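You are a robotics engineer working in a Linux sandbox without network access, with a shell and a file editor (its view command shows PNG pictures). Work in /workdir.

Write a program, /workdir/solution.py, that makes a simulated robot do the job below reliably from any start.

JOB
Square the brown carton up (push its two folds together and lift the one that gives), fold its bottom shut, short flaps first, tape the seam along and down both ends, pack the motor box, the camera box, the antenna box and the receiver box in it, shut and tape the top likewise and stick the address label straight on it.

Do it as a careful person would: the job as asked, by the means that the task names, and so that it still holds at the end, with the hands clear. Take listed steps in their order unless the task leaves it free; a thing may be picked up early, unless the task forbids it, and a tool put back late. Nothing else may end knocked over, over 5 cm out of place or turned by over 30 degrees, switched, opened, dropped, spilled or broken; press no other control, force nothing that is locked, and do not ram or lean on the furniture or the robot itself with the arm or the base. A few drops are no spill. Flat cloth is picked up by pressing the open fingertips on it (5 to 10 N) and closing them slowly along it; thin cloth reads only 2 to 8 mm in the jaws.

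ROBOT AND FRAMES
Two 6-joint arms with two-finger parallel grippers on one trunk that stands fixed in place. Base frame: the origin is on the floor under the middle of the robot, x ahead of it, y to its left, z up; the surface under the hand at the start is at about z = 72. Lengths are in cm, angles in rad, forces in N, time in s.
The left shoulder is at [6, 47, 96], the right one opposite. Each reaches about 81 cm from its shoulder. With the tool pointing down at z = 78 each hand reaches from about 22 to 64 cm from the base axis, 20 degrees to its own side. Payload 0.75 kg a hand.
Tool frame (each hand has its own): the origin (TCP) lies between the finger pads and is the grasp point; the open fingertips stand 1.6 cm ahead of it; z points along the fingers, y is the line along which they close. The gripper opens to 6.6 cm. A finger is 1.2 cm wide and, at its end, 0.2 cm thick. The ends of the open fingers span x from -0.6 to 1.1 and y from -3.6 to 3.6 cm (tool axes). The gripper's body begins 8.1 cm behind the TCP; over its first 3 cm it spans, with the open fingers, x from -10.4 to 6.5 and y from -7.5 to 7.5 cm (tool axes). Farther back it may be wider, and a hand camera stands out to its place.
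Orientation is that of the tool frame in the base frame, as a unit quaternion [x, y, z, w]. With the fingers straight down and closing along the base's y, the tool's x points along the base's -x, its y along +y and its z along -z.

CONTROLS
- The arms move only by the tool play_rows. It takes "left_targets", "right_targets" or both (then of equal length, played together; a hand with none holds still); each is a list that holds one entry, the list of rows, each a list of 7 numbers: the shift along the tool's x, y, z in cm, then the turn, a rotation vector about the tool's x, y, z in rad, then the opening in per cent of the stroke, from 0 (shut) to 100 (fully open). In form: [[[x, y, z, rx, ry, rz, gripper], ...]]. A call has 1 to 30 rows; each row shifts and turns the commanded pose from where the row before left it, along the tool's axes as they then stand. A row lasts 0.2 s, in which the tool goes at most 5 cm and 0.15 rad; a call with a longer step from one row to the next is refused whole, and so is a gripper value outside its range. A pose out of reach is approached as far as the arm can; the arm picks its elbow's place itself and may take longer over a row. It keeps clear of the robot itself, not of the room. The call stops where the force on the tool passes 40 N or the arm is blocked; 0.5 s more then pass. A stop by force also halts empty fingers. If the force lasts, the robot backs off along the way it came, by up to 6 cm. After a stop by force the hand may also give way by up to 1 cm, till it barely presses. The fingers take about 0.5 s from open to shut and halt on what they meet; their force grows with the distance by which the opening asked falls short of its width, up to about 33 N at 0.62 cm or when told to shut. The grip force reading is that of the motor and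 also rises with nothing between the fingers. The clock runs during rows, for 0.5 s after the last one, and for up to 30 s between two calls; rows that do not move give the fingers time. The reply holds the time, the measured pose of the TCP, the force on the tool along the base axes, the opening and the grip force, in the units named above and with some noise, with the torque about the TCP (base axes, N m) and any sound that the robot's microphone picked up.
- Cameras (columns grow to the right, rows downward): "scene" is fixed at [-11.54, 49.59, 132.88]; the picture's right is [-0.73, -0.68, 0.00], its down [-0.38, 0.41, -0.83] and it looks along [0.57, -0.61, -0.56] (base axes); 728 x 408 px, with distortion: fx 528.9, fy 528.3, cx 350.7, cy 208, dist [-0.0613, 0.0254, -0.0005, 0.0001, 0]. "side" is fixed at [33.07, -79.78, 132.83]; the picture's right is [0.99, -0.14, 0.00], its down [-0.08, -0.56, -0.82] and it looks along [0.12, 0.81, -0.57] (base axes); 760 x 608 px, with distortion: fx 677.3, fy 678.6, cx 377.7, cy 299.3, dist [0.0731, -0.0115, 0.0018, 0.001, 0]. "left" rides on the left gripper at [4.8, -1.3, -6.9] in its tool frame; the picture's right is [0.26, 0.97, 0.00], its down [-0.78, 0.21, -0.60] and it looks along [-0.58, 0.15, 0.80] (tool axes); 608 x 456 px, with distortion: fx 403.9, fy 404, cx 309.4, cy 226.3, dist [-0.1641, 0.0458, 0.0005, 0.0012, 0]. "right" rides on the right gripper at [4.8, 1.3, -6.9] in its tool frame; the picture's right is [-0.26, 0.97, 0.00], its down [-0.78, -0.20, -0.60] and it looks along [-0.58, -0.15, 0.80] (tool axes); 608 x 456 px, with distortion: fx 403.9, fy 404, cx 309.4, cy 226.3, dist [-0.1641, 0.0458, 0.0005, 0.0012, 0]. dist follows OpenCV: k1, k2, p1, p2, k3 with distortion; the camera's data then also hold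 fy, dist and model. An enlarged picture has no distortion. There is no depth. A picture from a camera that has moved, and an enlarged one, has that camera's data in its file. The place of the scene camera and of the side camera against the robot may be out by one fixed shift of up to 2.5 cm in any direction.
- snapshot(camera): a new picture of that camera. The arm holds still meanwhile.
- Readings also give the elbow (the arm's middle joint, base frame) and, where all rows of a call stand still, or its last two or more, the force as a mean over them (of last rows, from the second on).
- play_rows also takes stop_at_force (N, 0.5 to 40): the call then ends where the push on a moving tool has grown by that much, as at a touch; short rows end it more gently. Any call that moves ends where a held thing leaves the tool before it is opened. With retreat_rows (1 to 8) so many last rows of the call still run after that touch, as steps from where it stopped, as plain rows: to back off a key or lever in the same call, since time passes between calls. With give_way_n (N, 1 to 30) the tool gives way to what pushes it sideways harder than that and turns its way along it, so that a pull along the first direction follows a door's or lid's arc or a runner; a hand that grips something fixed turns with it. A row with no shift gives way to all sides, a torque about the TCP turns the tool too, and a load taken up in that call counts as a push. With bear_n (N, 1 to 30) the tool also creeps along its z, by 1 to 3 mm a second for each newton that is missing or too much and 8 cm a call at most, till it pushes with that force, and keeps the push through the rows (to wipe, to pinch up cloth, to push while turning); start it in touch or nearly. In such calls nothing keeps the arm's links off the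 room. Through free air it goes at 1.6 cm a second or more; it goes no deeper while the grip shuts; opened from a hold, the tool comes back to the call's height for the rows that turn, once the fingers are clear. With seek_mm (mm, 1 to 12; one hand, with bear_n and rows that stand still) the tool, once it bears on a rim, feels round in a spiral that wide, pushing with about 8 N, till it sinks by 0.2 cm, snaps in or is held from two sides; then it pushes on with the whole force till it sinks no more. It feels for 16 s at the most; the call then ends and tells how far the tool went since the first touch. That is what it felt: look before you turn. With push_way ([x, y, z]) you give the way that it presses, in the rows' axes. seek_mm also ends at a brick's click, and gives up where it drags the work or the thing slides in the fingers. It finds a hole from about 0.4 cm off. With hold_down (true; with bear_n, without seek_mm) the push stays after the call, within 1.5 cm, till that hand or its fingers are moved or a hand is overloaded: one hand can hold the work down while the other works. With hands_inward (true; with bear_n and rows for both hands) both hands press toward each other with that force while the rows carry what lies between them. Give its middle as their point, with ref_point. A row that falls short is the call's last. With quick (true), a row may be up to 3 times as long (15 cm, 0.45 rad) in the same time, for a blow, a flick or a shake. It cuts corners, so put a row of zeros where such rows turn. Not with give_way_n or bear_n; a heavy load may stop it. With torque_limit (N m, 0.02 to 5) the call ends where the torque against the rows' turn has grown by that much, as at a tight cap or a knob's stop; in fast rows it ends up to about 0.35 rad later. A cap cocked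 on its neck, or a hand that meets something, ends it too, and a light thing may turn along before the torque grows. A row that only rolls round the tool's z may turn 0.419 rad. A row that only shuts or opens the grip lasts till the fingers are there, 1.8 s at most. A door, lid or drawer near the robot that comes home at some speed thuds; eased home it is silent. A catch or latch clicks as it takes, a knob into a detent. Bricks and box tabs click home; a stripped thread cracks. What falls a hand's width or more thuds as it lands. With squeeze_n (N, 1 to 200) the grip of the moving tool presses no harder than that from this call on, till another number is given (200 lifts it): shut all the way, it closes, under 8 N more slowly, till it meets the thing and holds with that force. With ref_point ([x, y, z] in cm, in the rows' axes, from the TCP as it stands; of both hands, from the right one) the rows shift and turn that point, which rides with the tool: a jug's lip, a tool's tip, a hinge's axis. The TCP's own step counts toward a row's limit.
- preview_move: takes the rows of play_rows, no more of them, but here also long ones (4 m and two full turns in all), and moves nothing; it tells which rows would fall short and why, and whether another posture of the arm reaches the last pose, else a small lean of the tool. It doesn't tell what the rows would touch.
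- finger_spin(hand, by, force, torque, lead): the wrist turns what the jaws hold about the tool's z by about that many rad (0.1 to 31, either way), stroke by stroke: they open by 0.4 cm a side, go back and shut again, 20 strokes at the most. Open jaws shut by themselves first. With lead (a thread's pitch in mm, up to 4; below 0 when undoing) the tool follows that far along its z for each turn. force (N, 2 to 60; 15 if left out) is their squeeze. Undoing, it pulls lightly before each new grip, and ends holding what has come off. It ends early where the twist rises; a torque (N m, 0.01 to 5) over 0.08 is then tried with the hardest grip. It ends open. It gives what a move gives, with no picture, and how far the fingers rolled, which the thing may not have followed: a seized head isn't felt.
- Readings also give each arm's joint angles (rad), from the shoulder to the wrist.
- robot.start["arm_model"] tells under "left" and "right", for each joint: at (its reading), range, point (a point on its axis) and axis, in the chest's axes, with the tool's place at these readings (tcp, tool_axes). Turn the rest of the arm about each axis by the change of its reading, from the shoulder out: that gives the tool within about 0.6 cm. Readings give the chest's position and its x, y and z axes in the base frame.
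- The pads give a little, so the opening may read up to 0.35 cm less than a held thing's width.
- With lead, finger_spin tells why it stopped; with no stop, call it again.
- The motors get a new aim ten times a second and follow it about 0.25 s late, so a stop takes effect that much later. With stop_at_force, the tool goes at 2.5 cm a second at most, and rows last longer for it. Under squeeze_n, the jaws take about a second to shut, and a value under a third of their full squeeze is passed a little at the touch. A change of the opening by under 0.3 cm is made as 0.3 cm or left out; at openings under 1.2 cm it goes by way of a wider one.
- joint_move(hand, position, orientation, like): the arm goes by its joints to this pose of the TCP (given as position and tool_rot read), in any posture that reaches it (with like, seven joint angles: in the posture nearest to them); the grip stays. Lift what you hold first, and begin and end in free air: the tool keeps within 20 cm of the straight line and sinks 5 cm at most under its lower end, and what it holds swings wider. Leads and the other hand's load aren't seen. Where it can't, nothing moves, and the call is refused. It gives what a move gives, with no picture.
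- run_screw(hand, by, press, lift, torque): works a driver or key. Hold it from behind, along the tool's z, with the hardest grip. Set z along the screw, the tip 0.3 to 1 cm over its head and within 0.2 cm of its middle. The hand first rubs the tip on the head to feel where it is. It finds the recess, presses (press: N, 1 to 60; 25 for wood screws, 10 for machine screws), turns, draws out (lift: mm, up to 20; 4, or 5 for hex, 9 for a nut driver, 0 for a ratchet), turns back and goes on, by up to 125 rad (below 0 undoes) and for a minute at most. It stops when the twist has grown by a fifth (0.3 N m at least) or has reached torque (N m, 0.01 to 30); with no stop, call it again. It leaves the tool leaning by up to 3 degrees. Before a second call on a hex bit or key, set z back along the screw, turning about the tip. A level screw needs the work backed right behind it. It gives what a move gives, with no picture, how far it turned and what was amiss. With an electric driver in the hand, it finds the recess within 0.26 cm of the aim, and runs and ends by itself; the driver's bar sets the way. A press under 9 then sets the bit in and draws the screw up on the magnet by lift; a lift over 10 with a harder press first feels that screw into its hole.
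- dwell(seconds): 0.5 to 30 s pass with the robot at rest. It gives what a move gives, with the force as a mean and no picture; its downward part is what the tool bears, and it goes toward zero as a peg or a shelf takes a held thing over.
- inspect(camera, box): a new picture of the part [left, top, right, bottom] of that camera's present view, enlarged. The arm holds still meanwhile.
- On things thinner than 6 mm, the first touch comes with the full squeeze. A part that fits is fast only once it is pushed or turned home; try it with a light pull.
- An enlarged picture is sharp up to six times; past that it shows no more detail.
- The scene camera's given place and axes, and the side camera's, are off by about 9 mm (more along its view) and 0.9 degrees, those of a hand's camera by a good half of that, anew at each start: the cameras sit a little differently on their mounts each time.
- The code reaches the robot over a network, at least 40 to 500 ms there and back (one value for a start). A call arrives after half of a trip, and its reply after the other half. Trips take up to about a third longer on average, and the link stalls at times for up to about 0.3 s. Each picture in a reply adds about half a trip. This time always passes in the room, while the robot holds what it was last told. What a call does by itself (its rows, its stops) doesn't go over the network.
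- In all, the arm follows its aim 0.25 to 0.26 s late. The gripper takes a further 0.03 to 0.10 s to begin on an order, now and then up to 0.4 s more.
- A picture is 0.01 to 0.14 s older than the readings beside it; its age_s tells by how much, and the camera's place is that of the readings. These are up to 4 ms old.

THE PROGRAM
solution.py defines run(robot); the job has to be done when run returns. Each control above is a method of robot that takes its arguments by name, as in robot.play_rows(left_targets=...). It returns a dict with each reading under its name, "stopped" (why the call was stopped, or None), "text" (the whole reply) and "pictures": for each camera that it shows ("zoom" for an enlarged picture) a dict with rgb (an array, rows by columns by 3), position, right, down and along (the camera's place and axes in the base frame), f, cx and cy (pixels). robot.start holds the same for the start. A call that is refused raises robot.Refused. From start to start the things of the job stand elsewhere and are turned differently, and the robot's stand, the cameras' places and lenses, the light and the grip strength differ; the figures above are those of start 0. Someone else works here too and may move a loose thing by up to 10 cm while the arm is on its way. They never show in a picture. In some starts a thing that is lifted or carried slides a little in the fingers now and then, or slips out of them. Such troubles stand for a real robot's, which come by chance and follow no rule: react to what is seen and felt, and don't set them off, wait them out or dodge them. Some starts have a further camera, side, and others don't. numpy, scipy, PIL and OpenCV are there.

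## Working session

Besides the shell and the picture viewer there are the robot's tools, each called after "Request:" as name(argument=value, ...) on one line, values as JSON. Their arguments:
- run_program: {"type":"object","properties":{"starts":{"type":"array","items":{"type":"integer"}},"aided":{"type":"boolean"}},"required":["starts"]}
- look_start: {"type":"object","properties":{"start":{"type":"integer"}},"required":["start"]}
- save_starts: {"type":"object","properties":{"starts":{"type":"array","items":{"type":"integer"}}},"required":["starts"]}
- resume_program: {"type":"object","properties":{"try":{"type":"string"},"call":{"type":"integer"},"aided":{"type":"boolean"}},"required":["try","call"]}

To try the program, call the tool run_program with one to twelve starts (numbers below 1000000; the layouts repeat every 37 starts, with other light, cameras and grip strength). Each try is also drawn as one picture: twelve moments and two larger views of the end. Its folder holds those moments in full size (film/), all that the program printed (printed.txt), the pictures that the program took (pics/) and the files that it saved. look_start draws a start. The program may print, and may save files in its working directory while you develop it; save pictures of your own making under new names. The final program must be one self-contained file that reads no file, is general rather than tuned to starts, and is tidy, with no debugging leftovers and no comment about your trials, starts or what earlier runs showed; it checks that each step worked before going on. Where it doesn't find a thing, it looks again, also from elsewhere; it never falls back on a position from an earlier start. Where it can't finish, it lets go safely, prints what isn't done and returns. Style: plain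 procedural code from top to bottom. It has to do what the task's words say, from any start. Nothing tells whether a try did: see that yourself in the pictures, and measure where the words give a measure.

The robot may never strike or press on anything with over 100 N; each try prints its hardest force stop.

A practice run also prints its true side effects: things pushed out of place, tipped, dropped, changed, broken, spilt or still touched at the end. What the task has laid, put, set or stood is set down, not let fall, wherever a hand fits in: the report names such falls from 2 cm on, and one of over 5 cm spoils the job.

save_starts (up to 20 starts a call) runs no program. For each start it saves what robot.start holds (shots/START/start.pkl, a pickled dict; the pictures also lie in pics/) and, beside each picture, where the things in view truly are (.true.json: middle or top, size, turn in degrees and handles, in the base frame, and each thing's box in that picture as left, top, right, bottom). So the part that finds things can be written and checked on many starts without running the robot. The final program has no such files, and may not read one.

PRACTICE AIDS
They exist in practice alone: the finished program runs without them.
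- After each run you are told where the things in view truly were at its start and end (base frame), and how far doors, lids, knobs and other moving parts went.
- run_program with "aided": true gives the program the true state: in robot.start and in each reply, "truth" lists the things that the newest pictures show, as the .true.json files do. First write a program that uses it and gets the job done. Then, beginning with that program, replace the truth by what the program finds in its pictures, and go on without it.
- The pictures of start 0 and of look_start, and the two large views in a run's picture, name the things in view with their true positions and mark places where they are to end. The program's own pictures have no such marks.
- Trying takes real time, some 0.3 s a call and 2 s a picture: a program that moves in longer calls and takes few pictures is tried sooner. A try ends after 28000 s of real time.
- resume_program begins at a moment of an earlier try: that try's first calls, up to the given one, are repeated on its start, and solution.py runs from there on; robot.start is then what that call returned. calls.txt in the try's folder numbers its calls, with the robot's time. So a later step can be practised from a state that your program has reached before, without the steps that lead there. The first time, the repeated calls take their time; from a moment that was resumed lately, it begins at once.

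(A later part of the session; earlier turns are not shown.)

View /workdir/v/m_scene0.jpg

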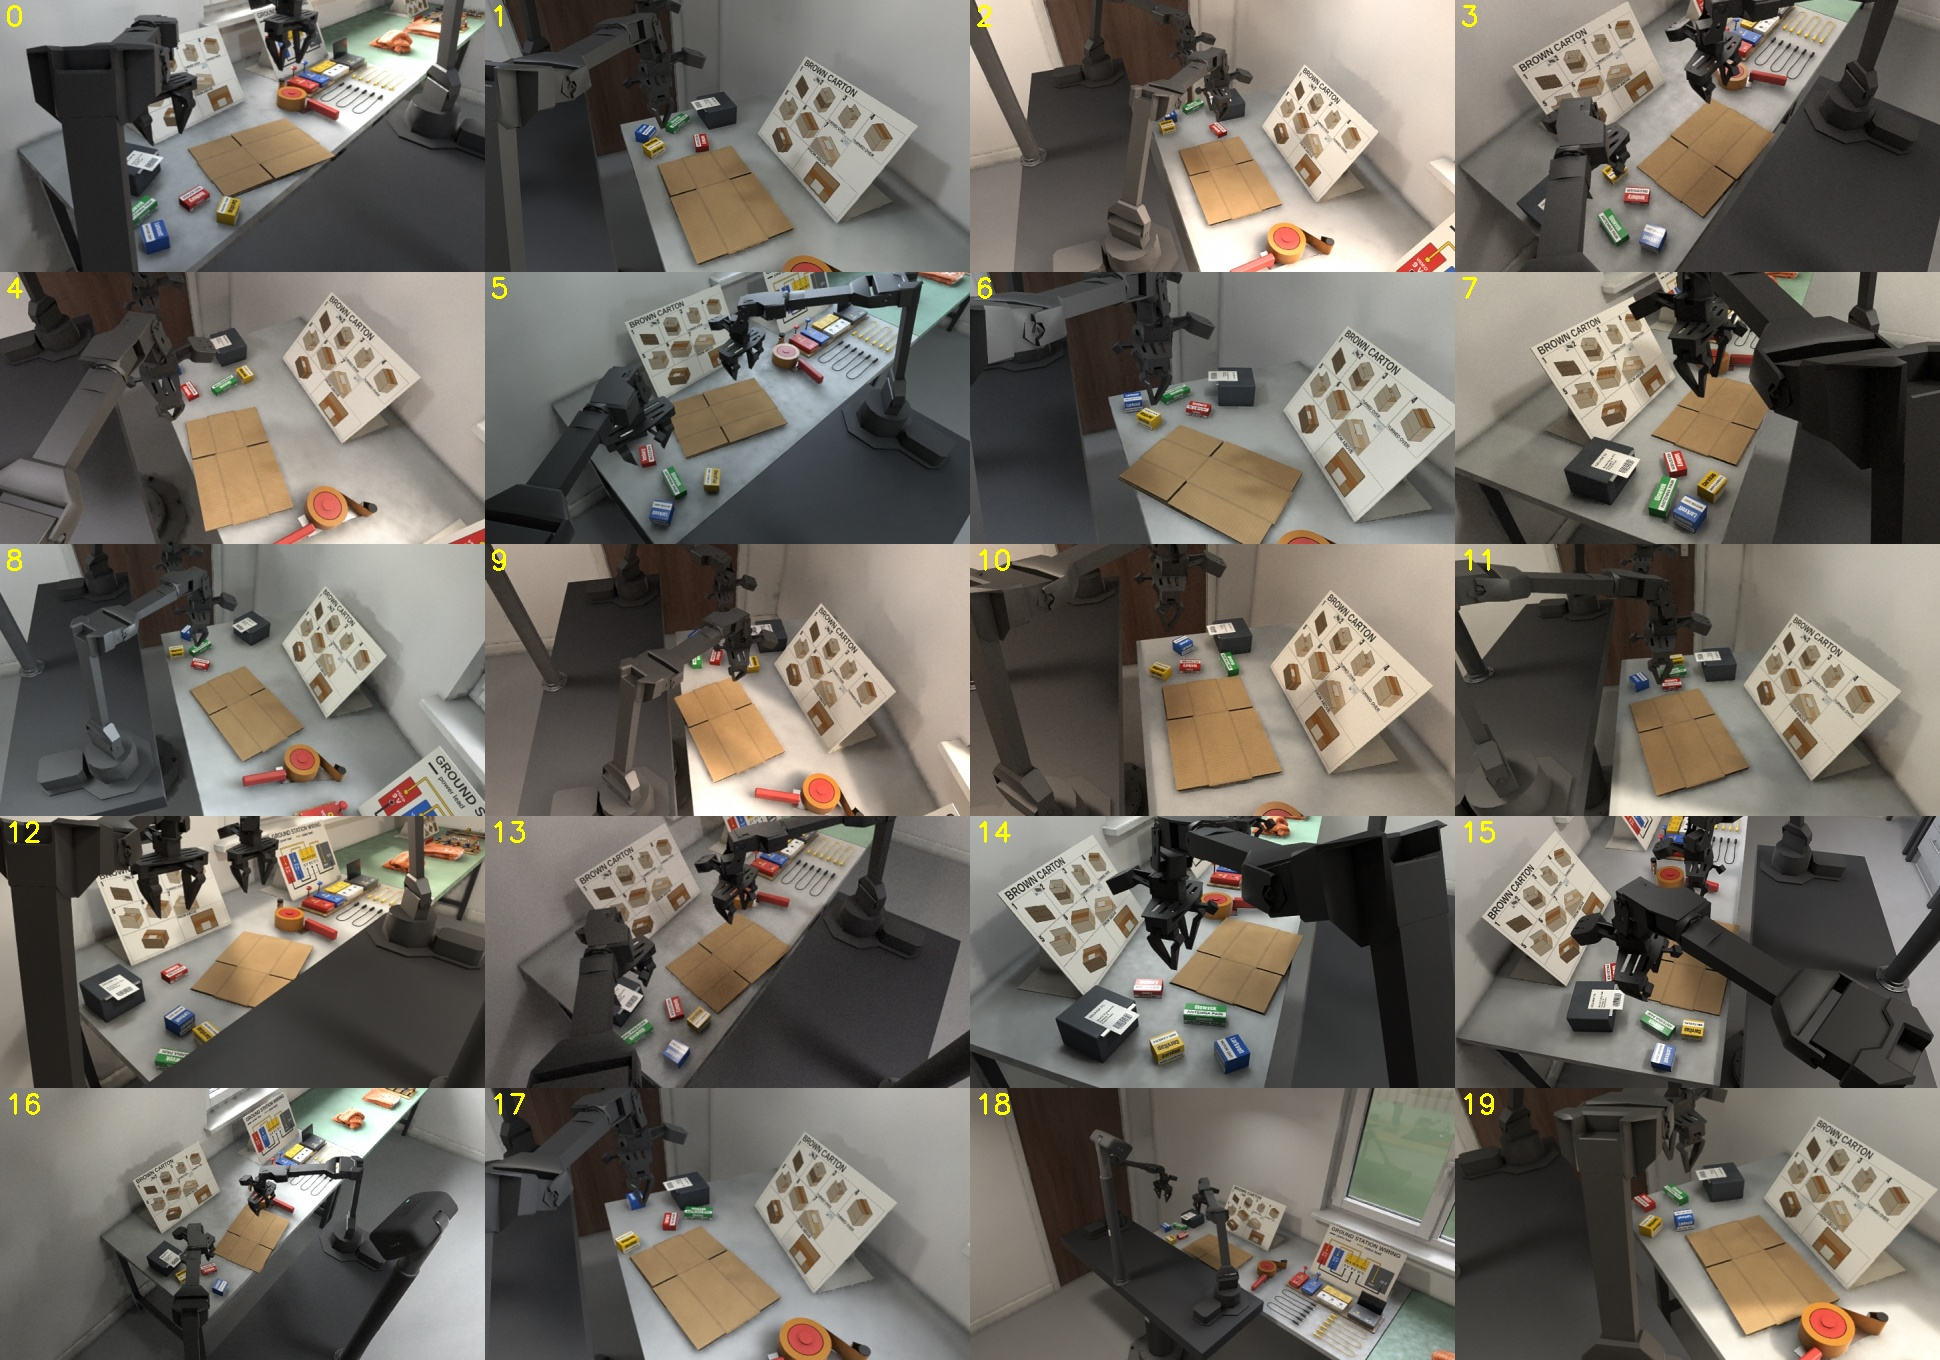

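View /workdir/v/m_side0.jpg

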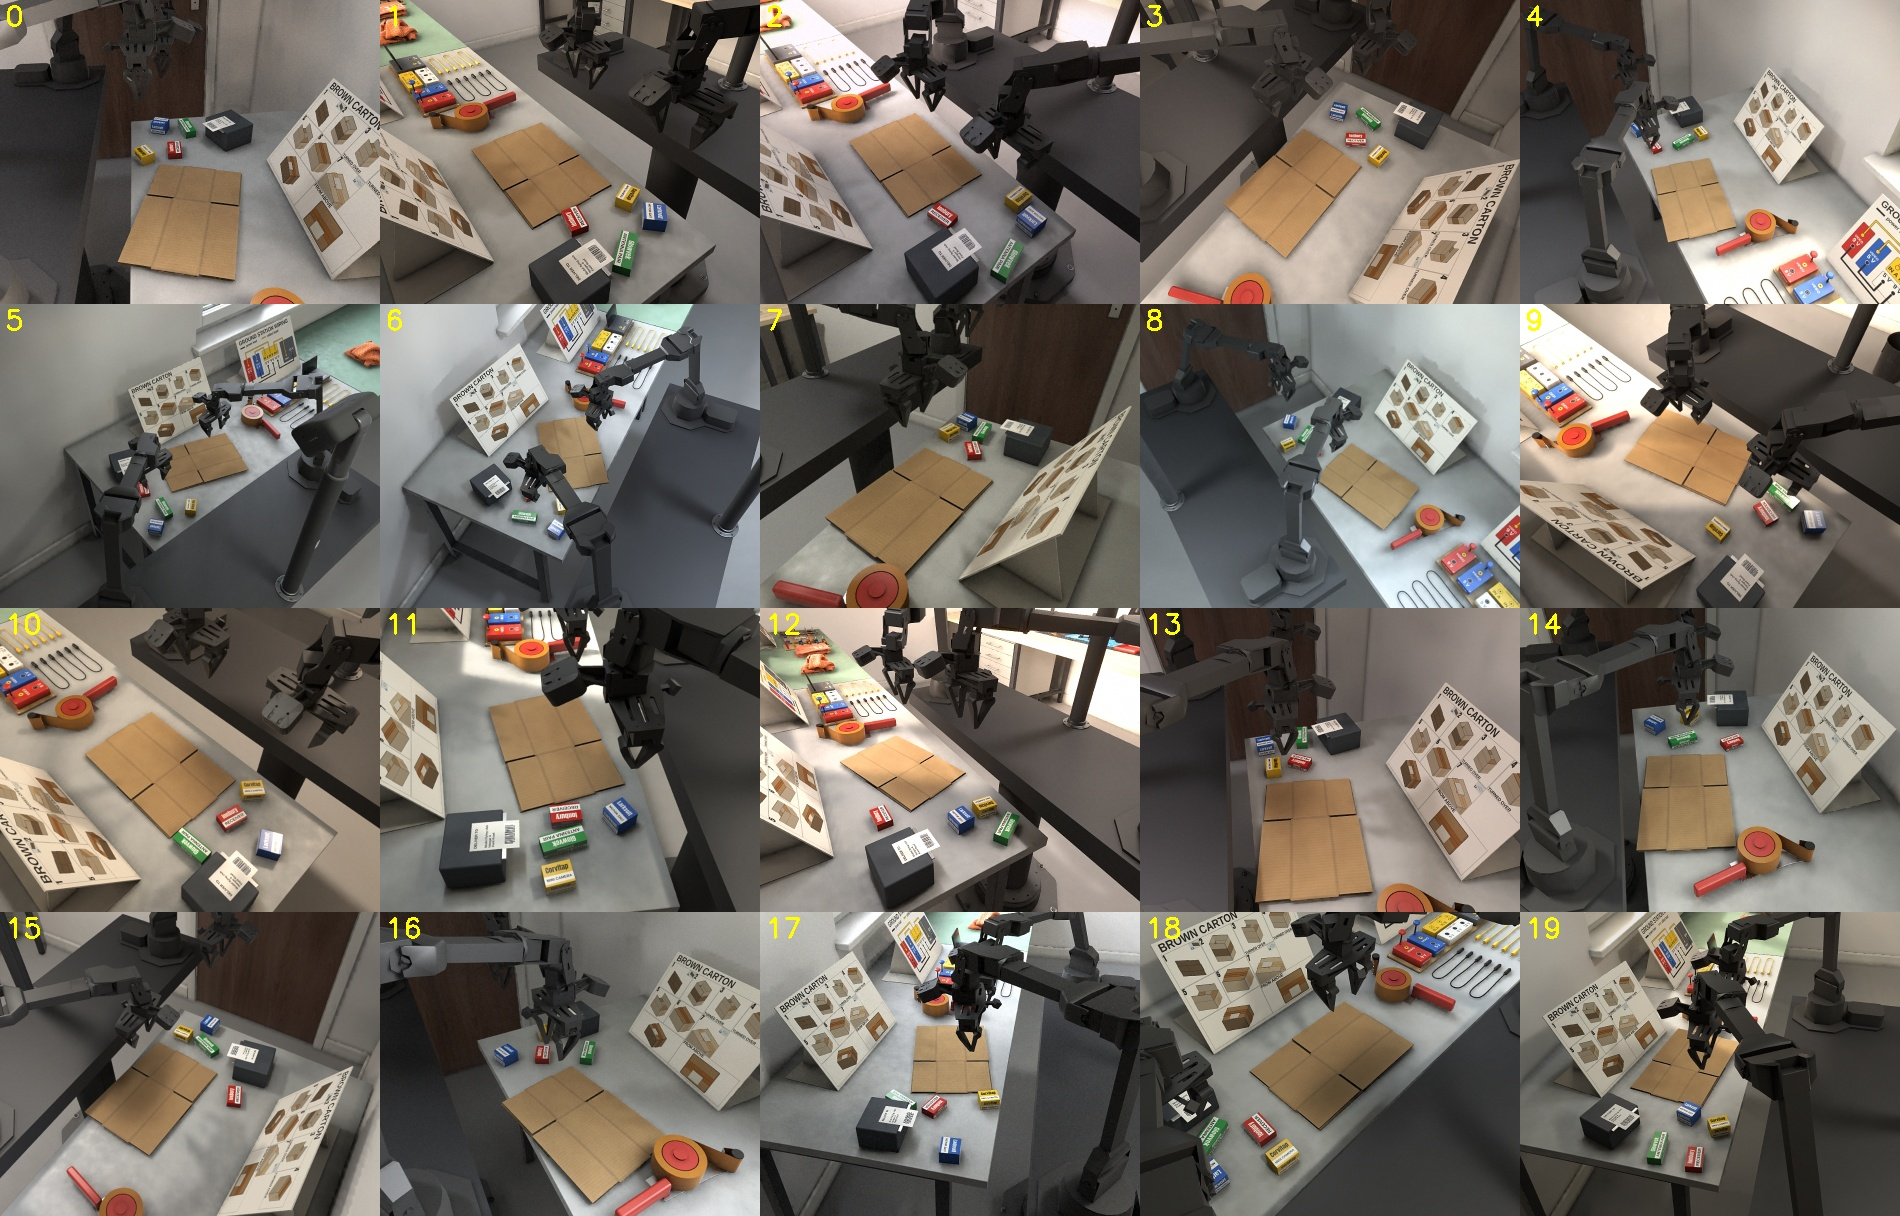

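```bash
cd /workdir; mkdir -p dev; cat > dev/base.py <<'E'
import numpy as np, cv2, json, pickle
from scipy.spatial.transform import Rotation as Rot

def unit(v):
    v=np.asarray(v,float); return v/np.linalg.norm(v)
def frame(z,y):
    z=unit(z); y=np.asarray(y,float); y=unit(y-z*(y@z)); return np.column_stack([np.cross(y,z),y,z])
E
cat > solution.py <<'E'
import numpy as np, cv2, json, pickle
from scipy.spatial.transform import Rotation as Rot
def unit(v):
    v=np.asarray(v,float); return v/np.linalg.norm(v)
def frame(z,y):
    z=unit(z); y=np.asarray(y,float); y=unit(y-z*(y@z)); return np.column_stack([np.cross(y,z),y,z])
def run(robot):
    r=robot.start
    cmd={h:(np.array(r[h+'_position']),Rot.from_quat(r[h+'_tool_rot']).as_matrix()) for h in ('left','right')}
    def go(h,p,R,g=100):
        p0,R0=cmd[h]; p=np.array(p,float)
        rv=Rot.from_matrix(R0.T@R).as_rotvec()
        n=int(max(np.linalg.norm(p-p0)/3,np.linalg.norm(rv)/0.12))+1
        rows=[];Rc=R0
        for i in range(n):
            rows.append(list(Rc.T@(p-p0)/n)+list(rv/n)+[g]); Rc=Rc@Rot.from_rotvec(rv/n).as_matrix()
        r=robot.play_rows(**{h+'_targets':[rows]})
        cmd[h]=(p,R)
        print('goal',p,Rot.from_matrix(R).as_quat().round(3)); print(r['text']); print(list(r.keys()), list(r['pictures']))
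        return r
    D=frame([0,0,-1],[0,1,0])
    r=go('right',[45,-25,100],frame([0.6,0,-1],[0,1,0]))
    r=robot.snapshot(camera='right'); print(r['text']); print(json.dumps(r.get('truth')))
    robot.inspect(camera='right',box=[150,100,450,330])
    go('right',[35,-50,100],D)
    r=robot.snapshot(camera='right'); print(json.dumps(r.get('truth')))
    go('right',[42,-50,90],frame([-0.4,0,-1],[0,1,0]))
    r=robot.snapshot(camera='right'); print(json.dumps(r.get('truth')))
    robot.inspect(camera='scene',box=[390,110,530,190])
    robot.inspect(camera='side',box=[530,150,760,500])
E
```

```text
(no output)
```

Request:
run_program(starts=[0], aided=true)

```text
start 0: the program ran to its end; ended at 7 s after 9 calls; force stops 0; side effects: none; picture: runs/003_start0/film.png
truly, at the start (base frame, cm): brown carton middle [44.3, -10.8, 72.2], turned -108.0 degrees; motor box middle [37.4, 23.9, 74.0], turned 157.0 degrees; brown carton inside top [40.1, -9.4, 79.8], turned -108.0 degrees; camera box middle [31.3, 6.9, 73.8], turned 117.0 degrees; antenna box middle [46.6, 22.0, 73.4], turned -79.0 degrees; receiver box middle [41.0, 9.2, 73.2], turned 88.0 degrees; address label middle [56.1, 13.2, 79.5], turned -66.0 degrees; label feeder middle [59.6, 14.8, 75.7], turned -66.0 degrees; brown carton left bottom flap middle [37.3, -4.9, 72.8], turned to 0.0 degrees (shut 90.0, open 0.0); brown carton back bottom flap middle [31.3, -22.4, 73.1], turned to 0.0 degrees (shut 90.0, open 0.0); brown carton front bottom flap middle [35.9, -8.1, 72.2], turned to 0.0 degrees (shut 90.0, open 0.0); brown carton back wall middle [39.8, -25.1, 73.1], turned to 178.0 degrees (shut 90.0, open 0.0); brown carton right bottom flap middle [30.6, -25.8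, 72.4], turned to -0.0 degrees (shut 90.0, open 0.0); brown carton left wall middle [45.4, -7.5, 72.8], turned to 2.0 degrees (shut 90.0, open 0.0); brown carton right wall middle [38.7, -28.4, 72.4], turned to 2.0 degrees (shut 90.0, open 0.0); brown carton back top flap middle [48.2, -27.8, 73.1], turned to 0.0 degrees (shut 90.0, open 0.0)
truly, at the end (base frame, cm): brown carton middle [44.3, -10.8, 72.2], turned -108.0 degrees; motor box middle [37.4, 23.9, 74.0], turned 157.0 degrees; brown carton inside top [40.1, -9.4, 79.8], turned -108.0 degrees; camera box middle [31.3, 6.9, 73.8], turned 117.0 degrees; antenna box middle [46.6, 22.0, 73.4], turned -79.0 degrees; receiver box middle [41.0, 9.2, 73.2], turned 88.0 degrees; address label middle [56.1, 13.2, 79.5], turned -66.0 degrees; red tape gun middle [49.9, -50.3, 74.9], turned -6.0 degrees; brown carton right top flap middle [46.8, -31.0, 72.4], turned to -0.0 degrees (shut 90.0, open 0.0); power lead middle [40.0, -69.2, 72.3]; power lead middle [46.8, -69.2, 72.3]; brown carton right wall middle [38.7, -28.4, 72.4], turned to 2.0 degrees (shut 90.0, open 0.0); power lead middle [33.2, -69.2, 72.3]; brown carton back top flap middle [48.2, -27.8, 73.1], turned to 0.0 degrees (shut 90.0, open 0.0); brown carton back wall middle [39.8, -25.1, 73.1], turned to 178.0 degrees (shut 90.0, open 0.0); label feeder middle [59.6, 14.8, 75.7], turned -66.0 degrees
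truly, parts that move: brown carton left bottom flap turns from 90 (shut) to 0 (open) degrees: 0 at the start, 0 to 0 on the way, 0 at the end; brown carton back bottom flap turns from 90 (shut) to 0 (open) degrees: 0 at the start, 0 to 0 on the way, 0 at the end; brown carton front bottom flap turns from 90 (shut) to 0 (open) degrees: 0 at the start, 0 to 0 on the way, 0 at the end; brown carton back wall turns from 90 (shut) to 0 (open) degrees: 178 at the start, 178 to 178 on the way, 178 at the end; brown carton right bottom flap turns from 90 (shut) to 0 (open) degrees: -0 at the start, -0 to -0 on the way, -0 at the end; brown carton left wall turns from 90 (shut) to 0 (open) degrees: 2 at the start, 2 to 2 on the way, 2 at the end; brown carton right wall turns from 90 (shut) to 0 (open) degrees: 2 at the start, 2 to 2 on the way, 2 at the end; brown carton back top flap turns from 90 (shut) to 0 (open) degrees: 0 at the start, 0 to 0 on the way, 0 at the end
brown carton", "centre": [44.3, -10.8, 72.2], "size": [22.0, 10.1, 0.4], "yaw": -108.0, "tilt": 0, "foot_top_z": [72.0, 72.3]}, {"name": "motor box", "centre": [37.4, 23.9, 74.0], "size": [5.2, 5.2, 4.0], "yaw": 157.0, "tilt": 0, "foot_top_z": [72.0, 76.0]}, {"name": "brown carton inside", "top": [40.1, -9.4, 79.8], "size": [20.8, 13.8], "yaw": -108.0}, {"name": "camera box", "centre": [31.3, 6.9, 73.8], "size": [5.6, 4.4, 3.6], "yaw": 117.0, "tilt": 0, "foot_top_z": [72.0, 75.6]}, {"name": "antenna box", "centre": [46.6, 22.0, 73.4], "size": [9.2, 3.8, 2.8], "yaw": -79.0, "tilt": 0, "foot_top_z": [72.0, 74.8]}, {"name": "receiver box", "centre": [41.0, 9.2, 73.2], "size": [6.6, 4.4, 2.4], "yaw": 88.0, "tilt": 0, "foot_top_z": [72.0, 74.4]}, {"name": "address label", "centre": [56.1, 13.2, 79.5], "size": [6.0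, 9.0, 0.0], "yaw": -66.0, "tilt": 0, "foot_top_z": [79.4, 79.6]}, {"name": "red tape gun", "centre": [49.9, -50.3, 74.9], "size": [30.7, 12.5, 5.8], "yaw": -6.0, "tilt": 0, "foot_top_z": [72.0, 77.8], "handles": [[40.4, -50.9, 74.9]]}, {"name": "brown carton right top flap", "centre": [46.8, -31.0, 72.4], "handles": [[49.6, -31.9, 72.4]], "moves": "turns", "axis": [-0.31, -0.95, 0.03], "pivot": [43.1, -29.9, 72.4], "now": -0.0, "shut_open": [90.0, 0.0]}, {"name": "power lead", "centre": [40.0, -69.2, 72.3], "corners": [[38.7, -62.3, 72.2], [38.3, -77.4, 72.6], [41.7, -77.4, 72.6], [41.3, -62.3, 72.2]], "top_z": 72.6}, {"name": "power lead", "centre": [46.8, -69.2, 72.3], "corners": [[45.5, -62.3, 72.2], [45.1, -77.4, 72.6], [48.5, -77.4, 72.6], [48.1, -62.3, 72.2]], "top_z": 72.6}, {"name": "brown carton right wall", "centre": [38.7, -28.4, 72.4], "moves": "turns", "axis": [-0.95, 0.31, 0.0], "pivot": [41.0, -21.3, 72.3], "now": 2.0, "shut_open": [90.0, 0.0]}, {"name": "power lead", "centre": [33.2, -69.2, 72.3], "corners": [[31.9, -62.3, 72.2], [31.5, -77.4, 72.6], [34.9, -77.4, 72.6], [34.5, -62.3, 72.2]], "top_z": 72.6}, {"name": "brown carton back top flap", "centre": [48.2, -27.8, 73.1], "handles": [[51.0, -28.7, 73.1]], "moves": "turns", "axis": [0.31, 0.95, 0.0], "pivot": [44.6, -26.6, 73.1], "now": 0.0, "shut_open": [90.0, 0.0]}, {"name": "brown carton back wall", "centre": [39.8, -25.1, 73.1], "moves": "turns", "axis": [-0.95, 0.31, 0.0], "pivot": [36.4, -35.5, 72.9], "now": 178.0, "shut_open": [90.0, 0.0]}, {"name": "label feeder", "centre": [59.6, 14.8, 75.7], "size": [12.0, 11.8, 7.5], "yaw": -66.0, "tilt": 0, "foot_top_z": [72.0, 79.5]}]
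```

```bash
cd /workdir; ls -R runs/003_start0 | head -50; cut -c1-400 runs/003_start0/printed.txt | head -40; cat runs/003_start0/calls.txt | cut -c1-200; cd runs/003_start0/pics; python3 -c "
import cv2,glob
for f in sorted(glob.glob('*.png')): print(f,cv2.imread(f).shape)"
```

```text
runs/003_start0:
calls.txt
film
film.png
pics
printed.txt
solution.py

runs/003_start0/film:
00_0s.png
01_0s.png
02_0s.png
03_6s.png
04_6s.png
05_6s.png
06_6s.png
07_6s.png
08_6s.png
09_7s.png
10_7s.png
11_7s.png

runs/003_start0/pics:
000_left.json
000_left.png
000_right.json
000_right.png
000_scene.json
000_scene.png
000_side.json
000_side.png
002_right.json
002_right.png
003_zoom.json
003_zoom.png
005_right.json
005_right.png
008_right.json
008_right.png
009_zoom.json
009_zoom.png
010_zoom.json
010_zoom.png
goal [ 45. -25. 100.] [0.    0.964 0.    0.267]
time_s: 1.9
left_position: [38.27, 16.46, 97.71]
left_tool_rot: [0.002, 1.0, 0.006, -0.007]
left_contact_force: [-4.5, 4.1, -2.1]
left_wrist_torque: [-0.16, -0.23, -0.02]
left_width: 6.61
left_grasp_force: 0.0
left_joint angles: [0.757, 0.323, 0.0, 1.41, 0.0, 1.428, 0.752]
left_elbow: [17.02, 36.6, 122.49]
right_position: [44.92, -24.78, 99.52]
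right_tool_rot: [0.001, 0.966, -0.001, 0.258]
right_contact_force: [10.0, 8.7, 0.9]
right_wrist_torque: [-0.12, 0.32, -0.14]
right_width: 6.61
right_grasp_force: 0.0
right_joint angles: [0.656, 0.063, 0.0, 1.803, -0.405, 0.89, 0.852]
right_elbow: [12.19, -42.21, 125.61]
right joints allow a turn about the tool's z of: [2.094, -3.84]
chest position: [-0.02, 0.02, 96.01]
chest axes: [[1.0, 0.0, 0.0], [0.0, 1.0, 0.0], [0.0, 0.0, 1.0]]
['stopped', 'text', 'time_s', 'left_position', 'left_tool_rot', 'left_contact_force', 'left_wrist_torque', 'left_width', 'left_grasp_force', 'left_joint angles', 'left_elbow', 'right_position', 'right_tool_rot', 'right_contact_force', 'right_wrist_torque', 'right_width', 'right_grasp_force', 'right_joint angles', 'right_elbow', "right joints allow a turn about the tool's z of", 'chest position', '
taken
[{"name": "brown carton", "centre": [44.3, -10.8, 72.2], "size": [22.0, 10.1, 0.4], "yaw": -108.0, "tilt": 0, "foot_top_z": [72.0, 72.3]}, {"name": "motor box", "centre": [37.4, 23.9, 74.0], "size": [5.2, 5.2, 4.0], "yaw": 157.0, "tilt": 0, "foot_top_z": [72.0, 76.0]}, {"name": "brown carton inside", "top": [40.1, -9.4, 79.8], "size": [20.8, 13.8], "yaw": -108.0}, {"name": "camera box", "centre": 
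goal [ 35. -50. 100.] [0. 1. 0. 0.]
time_s: 4.6
left_position: [38.28, 16.45, 97.72]
left_tool_rot: [0.002, 1.0, 0.006, -0.007]
left_contact_force: [-2.5, 2.0, -2.1]
left_wrist_torque: [-0.11, -0.22, -0.01]
left_width: 6.61
left_grasp_force: 0.0
left_joint angles: [0.757, 0.325, 0.0, 1.408, 0.0, 1.428, 0.752]
left_elbow: [17.02, 36.6, 122.49]
right_position: [35.06, -49.92, 99.67]
right_tool_rot: [-0.001, 1.0, 0.007, -0.001]
right_contact_force: [1.7, -0.5, -3.0]
right_wrist_torque: [-0.08, -0.28, 0.0]
right_width: 6.61
right_grasp_force: 0.0
1 1.9 s play_rows
2 2.0 s snapshot
3 2.2 s inspect
4 4.6 s play_rows
5 4.7 s snapshot
6 6.3 s play_rows
7 6.4 s snapshot
8 6.6 s inspect
9 6.7 s inspect
000_left.png (456, 608, 3)
000_right.png (456, 608, 3)
000_scene.png (408, 728, 3)
000_side.png (608, 760, 3)
002_right.png (456, 608, 3)
003_zoom.png (454, 608, 3)
005_right.png (456, 608, 3)
008_right.png (456, 608, 3)
009_zoom.png (409, 728, 3)
010_zoom.png (607, 760, 3)
```

```bash
cd /workdir; cat > dev/mont.py <<'E'
#!/usr/bin/env python3
import sys,cv2,numpy as np,os
# mont.py out ncols width files...
out,n,w=sys.argv[1],int(sys.argv[2]),int(sys.argv[3])
ims=[]
for f in sys.argv[4:]:
    im=cv2.imread(f)
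    if im is None: continue
    h=int(im.shape[0]*w/im.shape[1]); im=cv2.resize(im,(w,h),interpolation=cv2.INTER_AREA if w<im.shape[1] else cv2.INTER_CUBIC)
    cv2.putText(im,os.path.basename(f)[:-4],(4,14),0,0.45,(0,255,255),1); ims.append(im)
rows=[]
for i in range(0,len(ims),n):
    r=ims[i:i+n]; H=max(a.shape[0] for a in r)
    r=[np.pad(a,((0,H-a.shape[0]),(0,0),(0,0))) for a in r]
    while len(r)<n: r.append(np.zeros_like(r[0]))
    rows.append(np.hstack(r))
cv2.imwrite(out,np.vstack(rows),[cv2.IMWRITE_JPEG_QUALITY,90])
E
chmod +x dev/mont.py; P=runs/003_start0/pics; dev/mont.py v/a.jpg 3 620 $P/002_right.png $P/003_zoom.png $P/005_right.png $P/008_right.png $P/009_zoom.png $P/010_zoom.png
```

```text
(no output)
```

View /workdir/v/a.jpg

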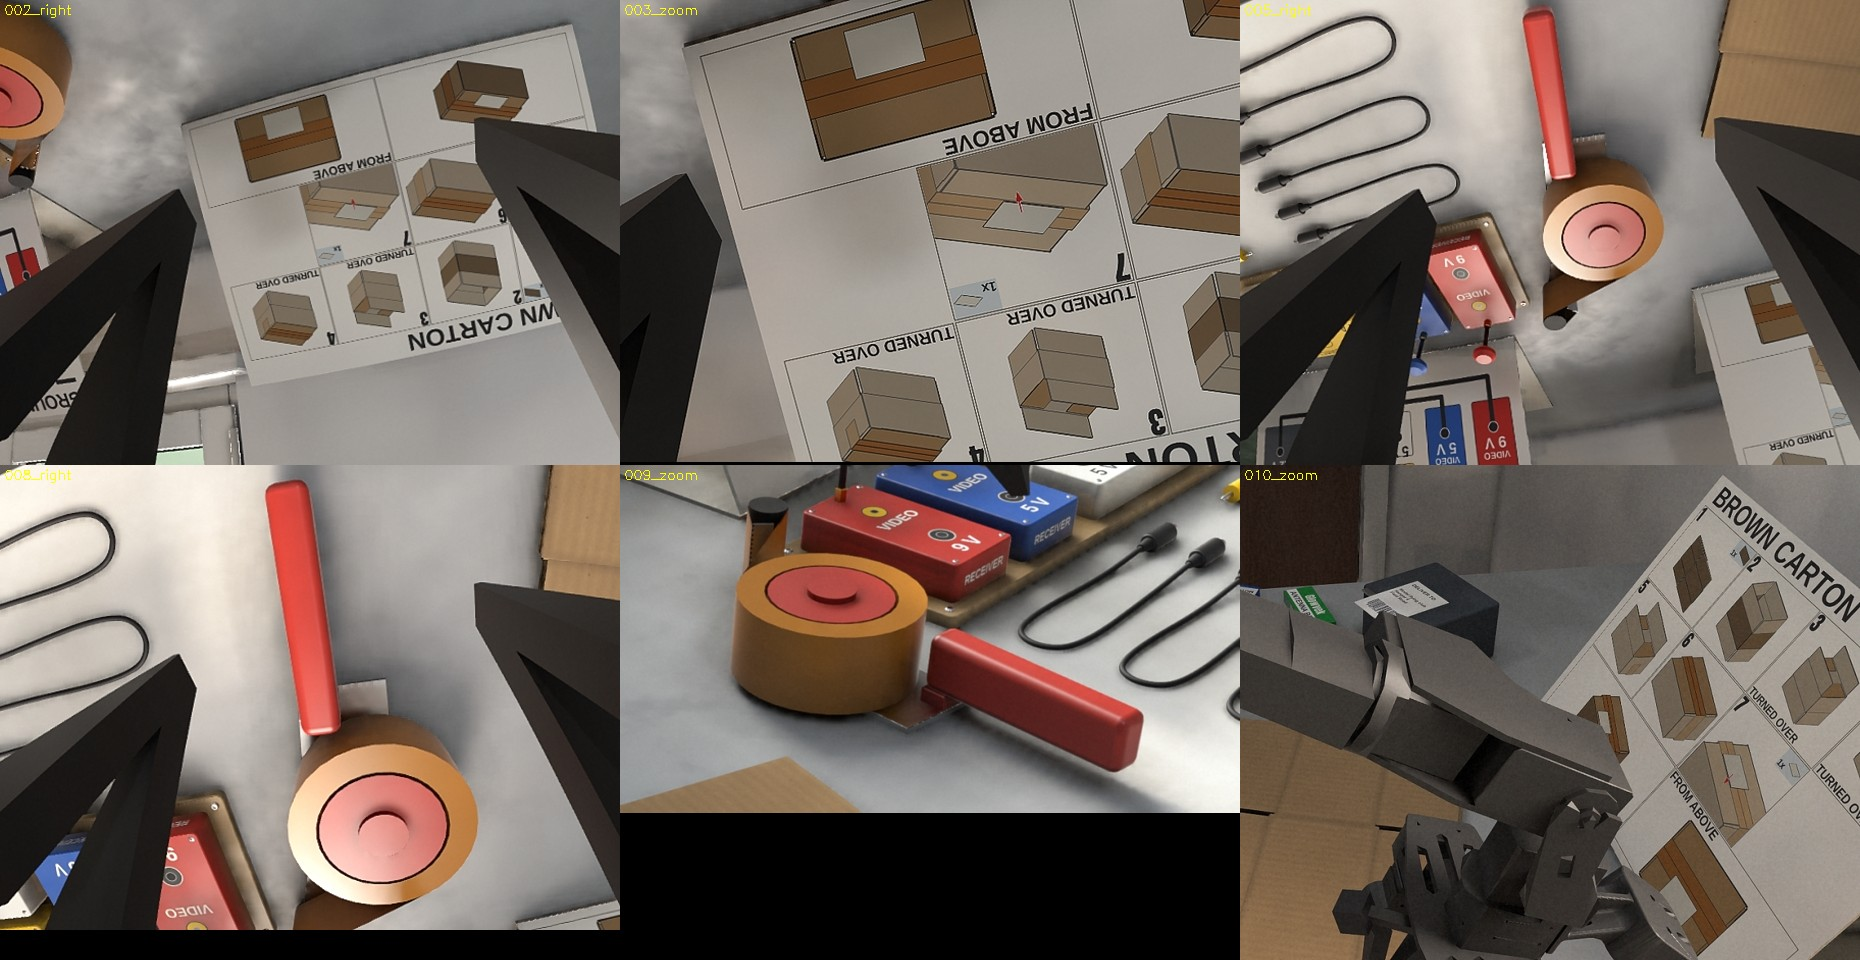

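```bash
cd /workdir; python3 - <<'E'
s=open('solution.py').read()
i=s.index("    D=frame")
s=s[:i].replace("print('goal',p,Rot.from_matrix(R).as_quat().round(3)); print(r['text']); print(list(r.keys()), list(r['pictures']))","print('goal',p,r[h+'_position'],r['stopped'])")+'''    D=frame([0,0,-1],[0,1,0])
    def zoom(cam,P,half):
        p=robot.snapshot(camera=cam)['pictures'][cam]
        d=np.array(P)-p['position']; z=d@p['along']; u=p['cx']+p['f']*(d@p['right'])/z; v=p['cy']+p['f']*(d@p['down'])/z
        w=half*p['f']/z
        H,W=p['rgb'].shape[:2]
        robot.inspect(camera=cam,box=[max(0,u-w),max(0,v-w*.75),min(W,u+w),min(H,v+w*.75)])
    go('right',[42,-14,105],frame([0.6,0,-1],[0,1,0]))
    zoom('right',[75,-12,88],22)
    robot.inspect(camera='right',box=[250,170,450,320])
    robot.inspect(camera='right',box=[130,170,330,320])
    go('right',[58,-50,95],frame([0,0,-1],[0,1,0]))
    go('right',[60,-51,90],frame([-0.4,0,-1],[0,1,0]))
    zoom('right',[62,-53,75],7)
    go('right',[58,-43,86],frame([-0.2,-0.5,-1],[0,1,0]))
    zoom('right',[62,-53,75],7)
    go('right',[58,-58,95],frame([-0.2,0.0,-1],[0,1,0]))
    go('right',[58,-62,88],frame([-0.2,0.7,-1],[0,1,0]))
    zoom('right',[62,-53,75],7)
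'''
open('solution.py','w').write(s)
E
```

```text
(no output)
```

Request:
run_program(starts=[0])

```text
start 0: the program ran to its end; ended at 13 s after 16 calls; force stops 0; side effects: none; picture: runs/004_start0/film.png
truly, at the start (base frame, cm): brown carton middle [44.3, -10.8, 72.2], turned -108.0 degrees; motor box middle [37.4, 23.9, 74.0], turned 157.0 degrees; brown carton inside top [40.1, -9.4, 79.8], turned -108.0 degrees; camera box middle [31.3, 6.9, 73.8], turned 117.0 degrees; antenna box middle [46.6, 22.0, 73.4], turned -79.0 degrees; receiver box middle [41.0, 9.2, 73.2], turned 88.0 degrees; address label middle [56.1, 13.2, 79.5], turned -66.0 degrees; label feeder middle [59.6, 14.8, 75.7], turned -66.0 degrees; brown carton left bottom flap middle [37.3, -4.9, 72.8], turned to 0.0 degrees (shut 90.0, open 0.0); brown carton back bottom flap middle [31.3, -22.4, 73.1], turned to 0.0 degrees (shut 90.0, open 0.0); brown carton front bottom flap middle [35.9, -8.1, 72.2], turned to 0.0 degrees (shut 90.0, open 0.0); brown carton back wall middle [39.8, -25.1, 73.1], turned to 178.0 degrees (shut 90.0, open 0.0); brown carton right bottom flap middle [30.6, -25.8, 72.4], turned to -0.0 degrees (shut 90.0, open 0.0); brown carton left wall middle [45.4, -7.5, 72.8], turned to 2.0 degrees (shut 90.0, open 0.0); brown carton right wall middle [38.7, -28.4, 72.4], turned to 2.0 degrees (shut 90.0, open 0.0); brown carton back top flap middle [48.2, -27.8, 73.1], turned to 0.0 degrees (shut 90.0, open 0.0)
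truly, at the end (base frame, cm): brown carton middle [44.3, -10.8, 72.2], turned -108.0 degrees; motor box middle [37.4, 23.9, 74.0], turned 157.0 degrees; brown carton inside top [40.1, -9.4, 79.8], turned -108.0 degrees; camera box middle [31.3, 6.9, 73.8], turned 117.0 degrees; antenna box middle [46.6, 22.0, 73.4], turned -79.0 degrees; receiver box middle [41.0, 9.2, 73.2], turned 88.0 degrees; address label middle [56.1, 13.2, 79.5], turned -66.0 degrees; red tape gun middle [49.9, -50.3, 74.9], turned -6.0 degrees; power lead middle [46.8, -69.2, 72.3]; power lead middle [40.0, -69.2, 72.3]; power plug middle [48.5, -79.5, 72.6], turned -88.0 degrees; power plug middle [45.1, -79.5, 72.6], turned -91.0 degrees; power plug middle [41.7, -79.5, 72.6], turned -88.0 degrees; power lead middle [33.2, -69.2, 72.3]; label feeder middle [59.6, 14.8, 75.7], turned -66.0 degrees; power plug middle [38.3, -79.5, 72.6], turned -91.0 degrees
truly, parts that move: brown carton left bottom flap turns from 90 (shut) to 0 (open) degrees: 0 at the start, 0 to 0 on the way, 0 at the end; brown carton back bottom flap turns from 90 (shut) to 0 (open) degrees: 0 at the start, 0 to 0 on the way, 0 at the end; brown carton front bottom flap turns from 90 (shut) to 0 (open) degrees: 0 at the start, 0 to 0 on the way, 0 at the end; brown carton back wall turns from 90 (shut) to 0 (open) degrees: 178 at the start, 178 to 178 on the way, 178 at the end; brown carton right bottom flap turns from 90 (shut) to 0 (open) degrees: -0 at the start, -0 to -0 on the way, -0 at the end; brown carton left wall turns from 90 (shut) to 0 (open) degrees: 2 at the start, 2 to 2 on the way, 2 at the end; brown carton right wall turns from 90 (shut) to 0 (open) degrees: 2 at the start, 2 to 2 on the way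, 2 at the end; brown carton back top flap turns from 90 (shut) to 0 (open) degrees: 0 at the start, 0 to 0 on the way, 0 at the end
goal [ 42. -14. 105.] [42.04, -13.89, 104.52] None
goal [ 58. -50.  95.] [57.79, -49.95, 94.7] None
goal [ 60. -51.  90.] [59.18, -50.34, 91.02] None
goal [ 58. -43.  86.] [57.15, -42.28, 85.58] None
goal [ 58. -58.  95.] [56.63, -57.87, 95.73] None
goal [ 58. -62.  88.] [57.41, -61.59, 88.67] None
```

```bash
cd /workdir; P=runs/004_start0/pics; ls $P | grep png | tr '\n' ' '; python3 - <<'E'
import cv2,glob
fs=sorted(glob.glob('/workdir/runs/004_start0/pics/*zoom.png'))
for i,f in enumerate(fs[:3]): cv2.imwrite(f'/tmp/z{i}.png',cv2.rotate(cv2.imread(f),cv2.ROTATE_180))
for i,f in enumerate(fs[3:]): cv2.imwrite(f'/tmp/z{i+3}.png',cv2.imread(f))
E
dev/mont.py v/a.jpg 3 640 /tmp/z?.png
```

```text
000_left.png 000_right.png 000_scene.png 000_side.png 002_right.png 003_zoom.png 004_zoom.png 005_zoom.png 009_right.png 010_zoom.png 012_right.png 013_zoom.png 017_right.png 018_zoom.png 
```

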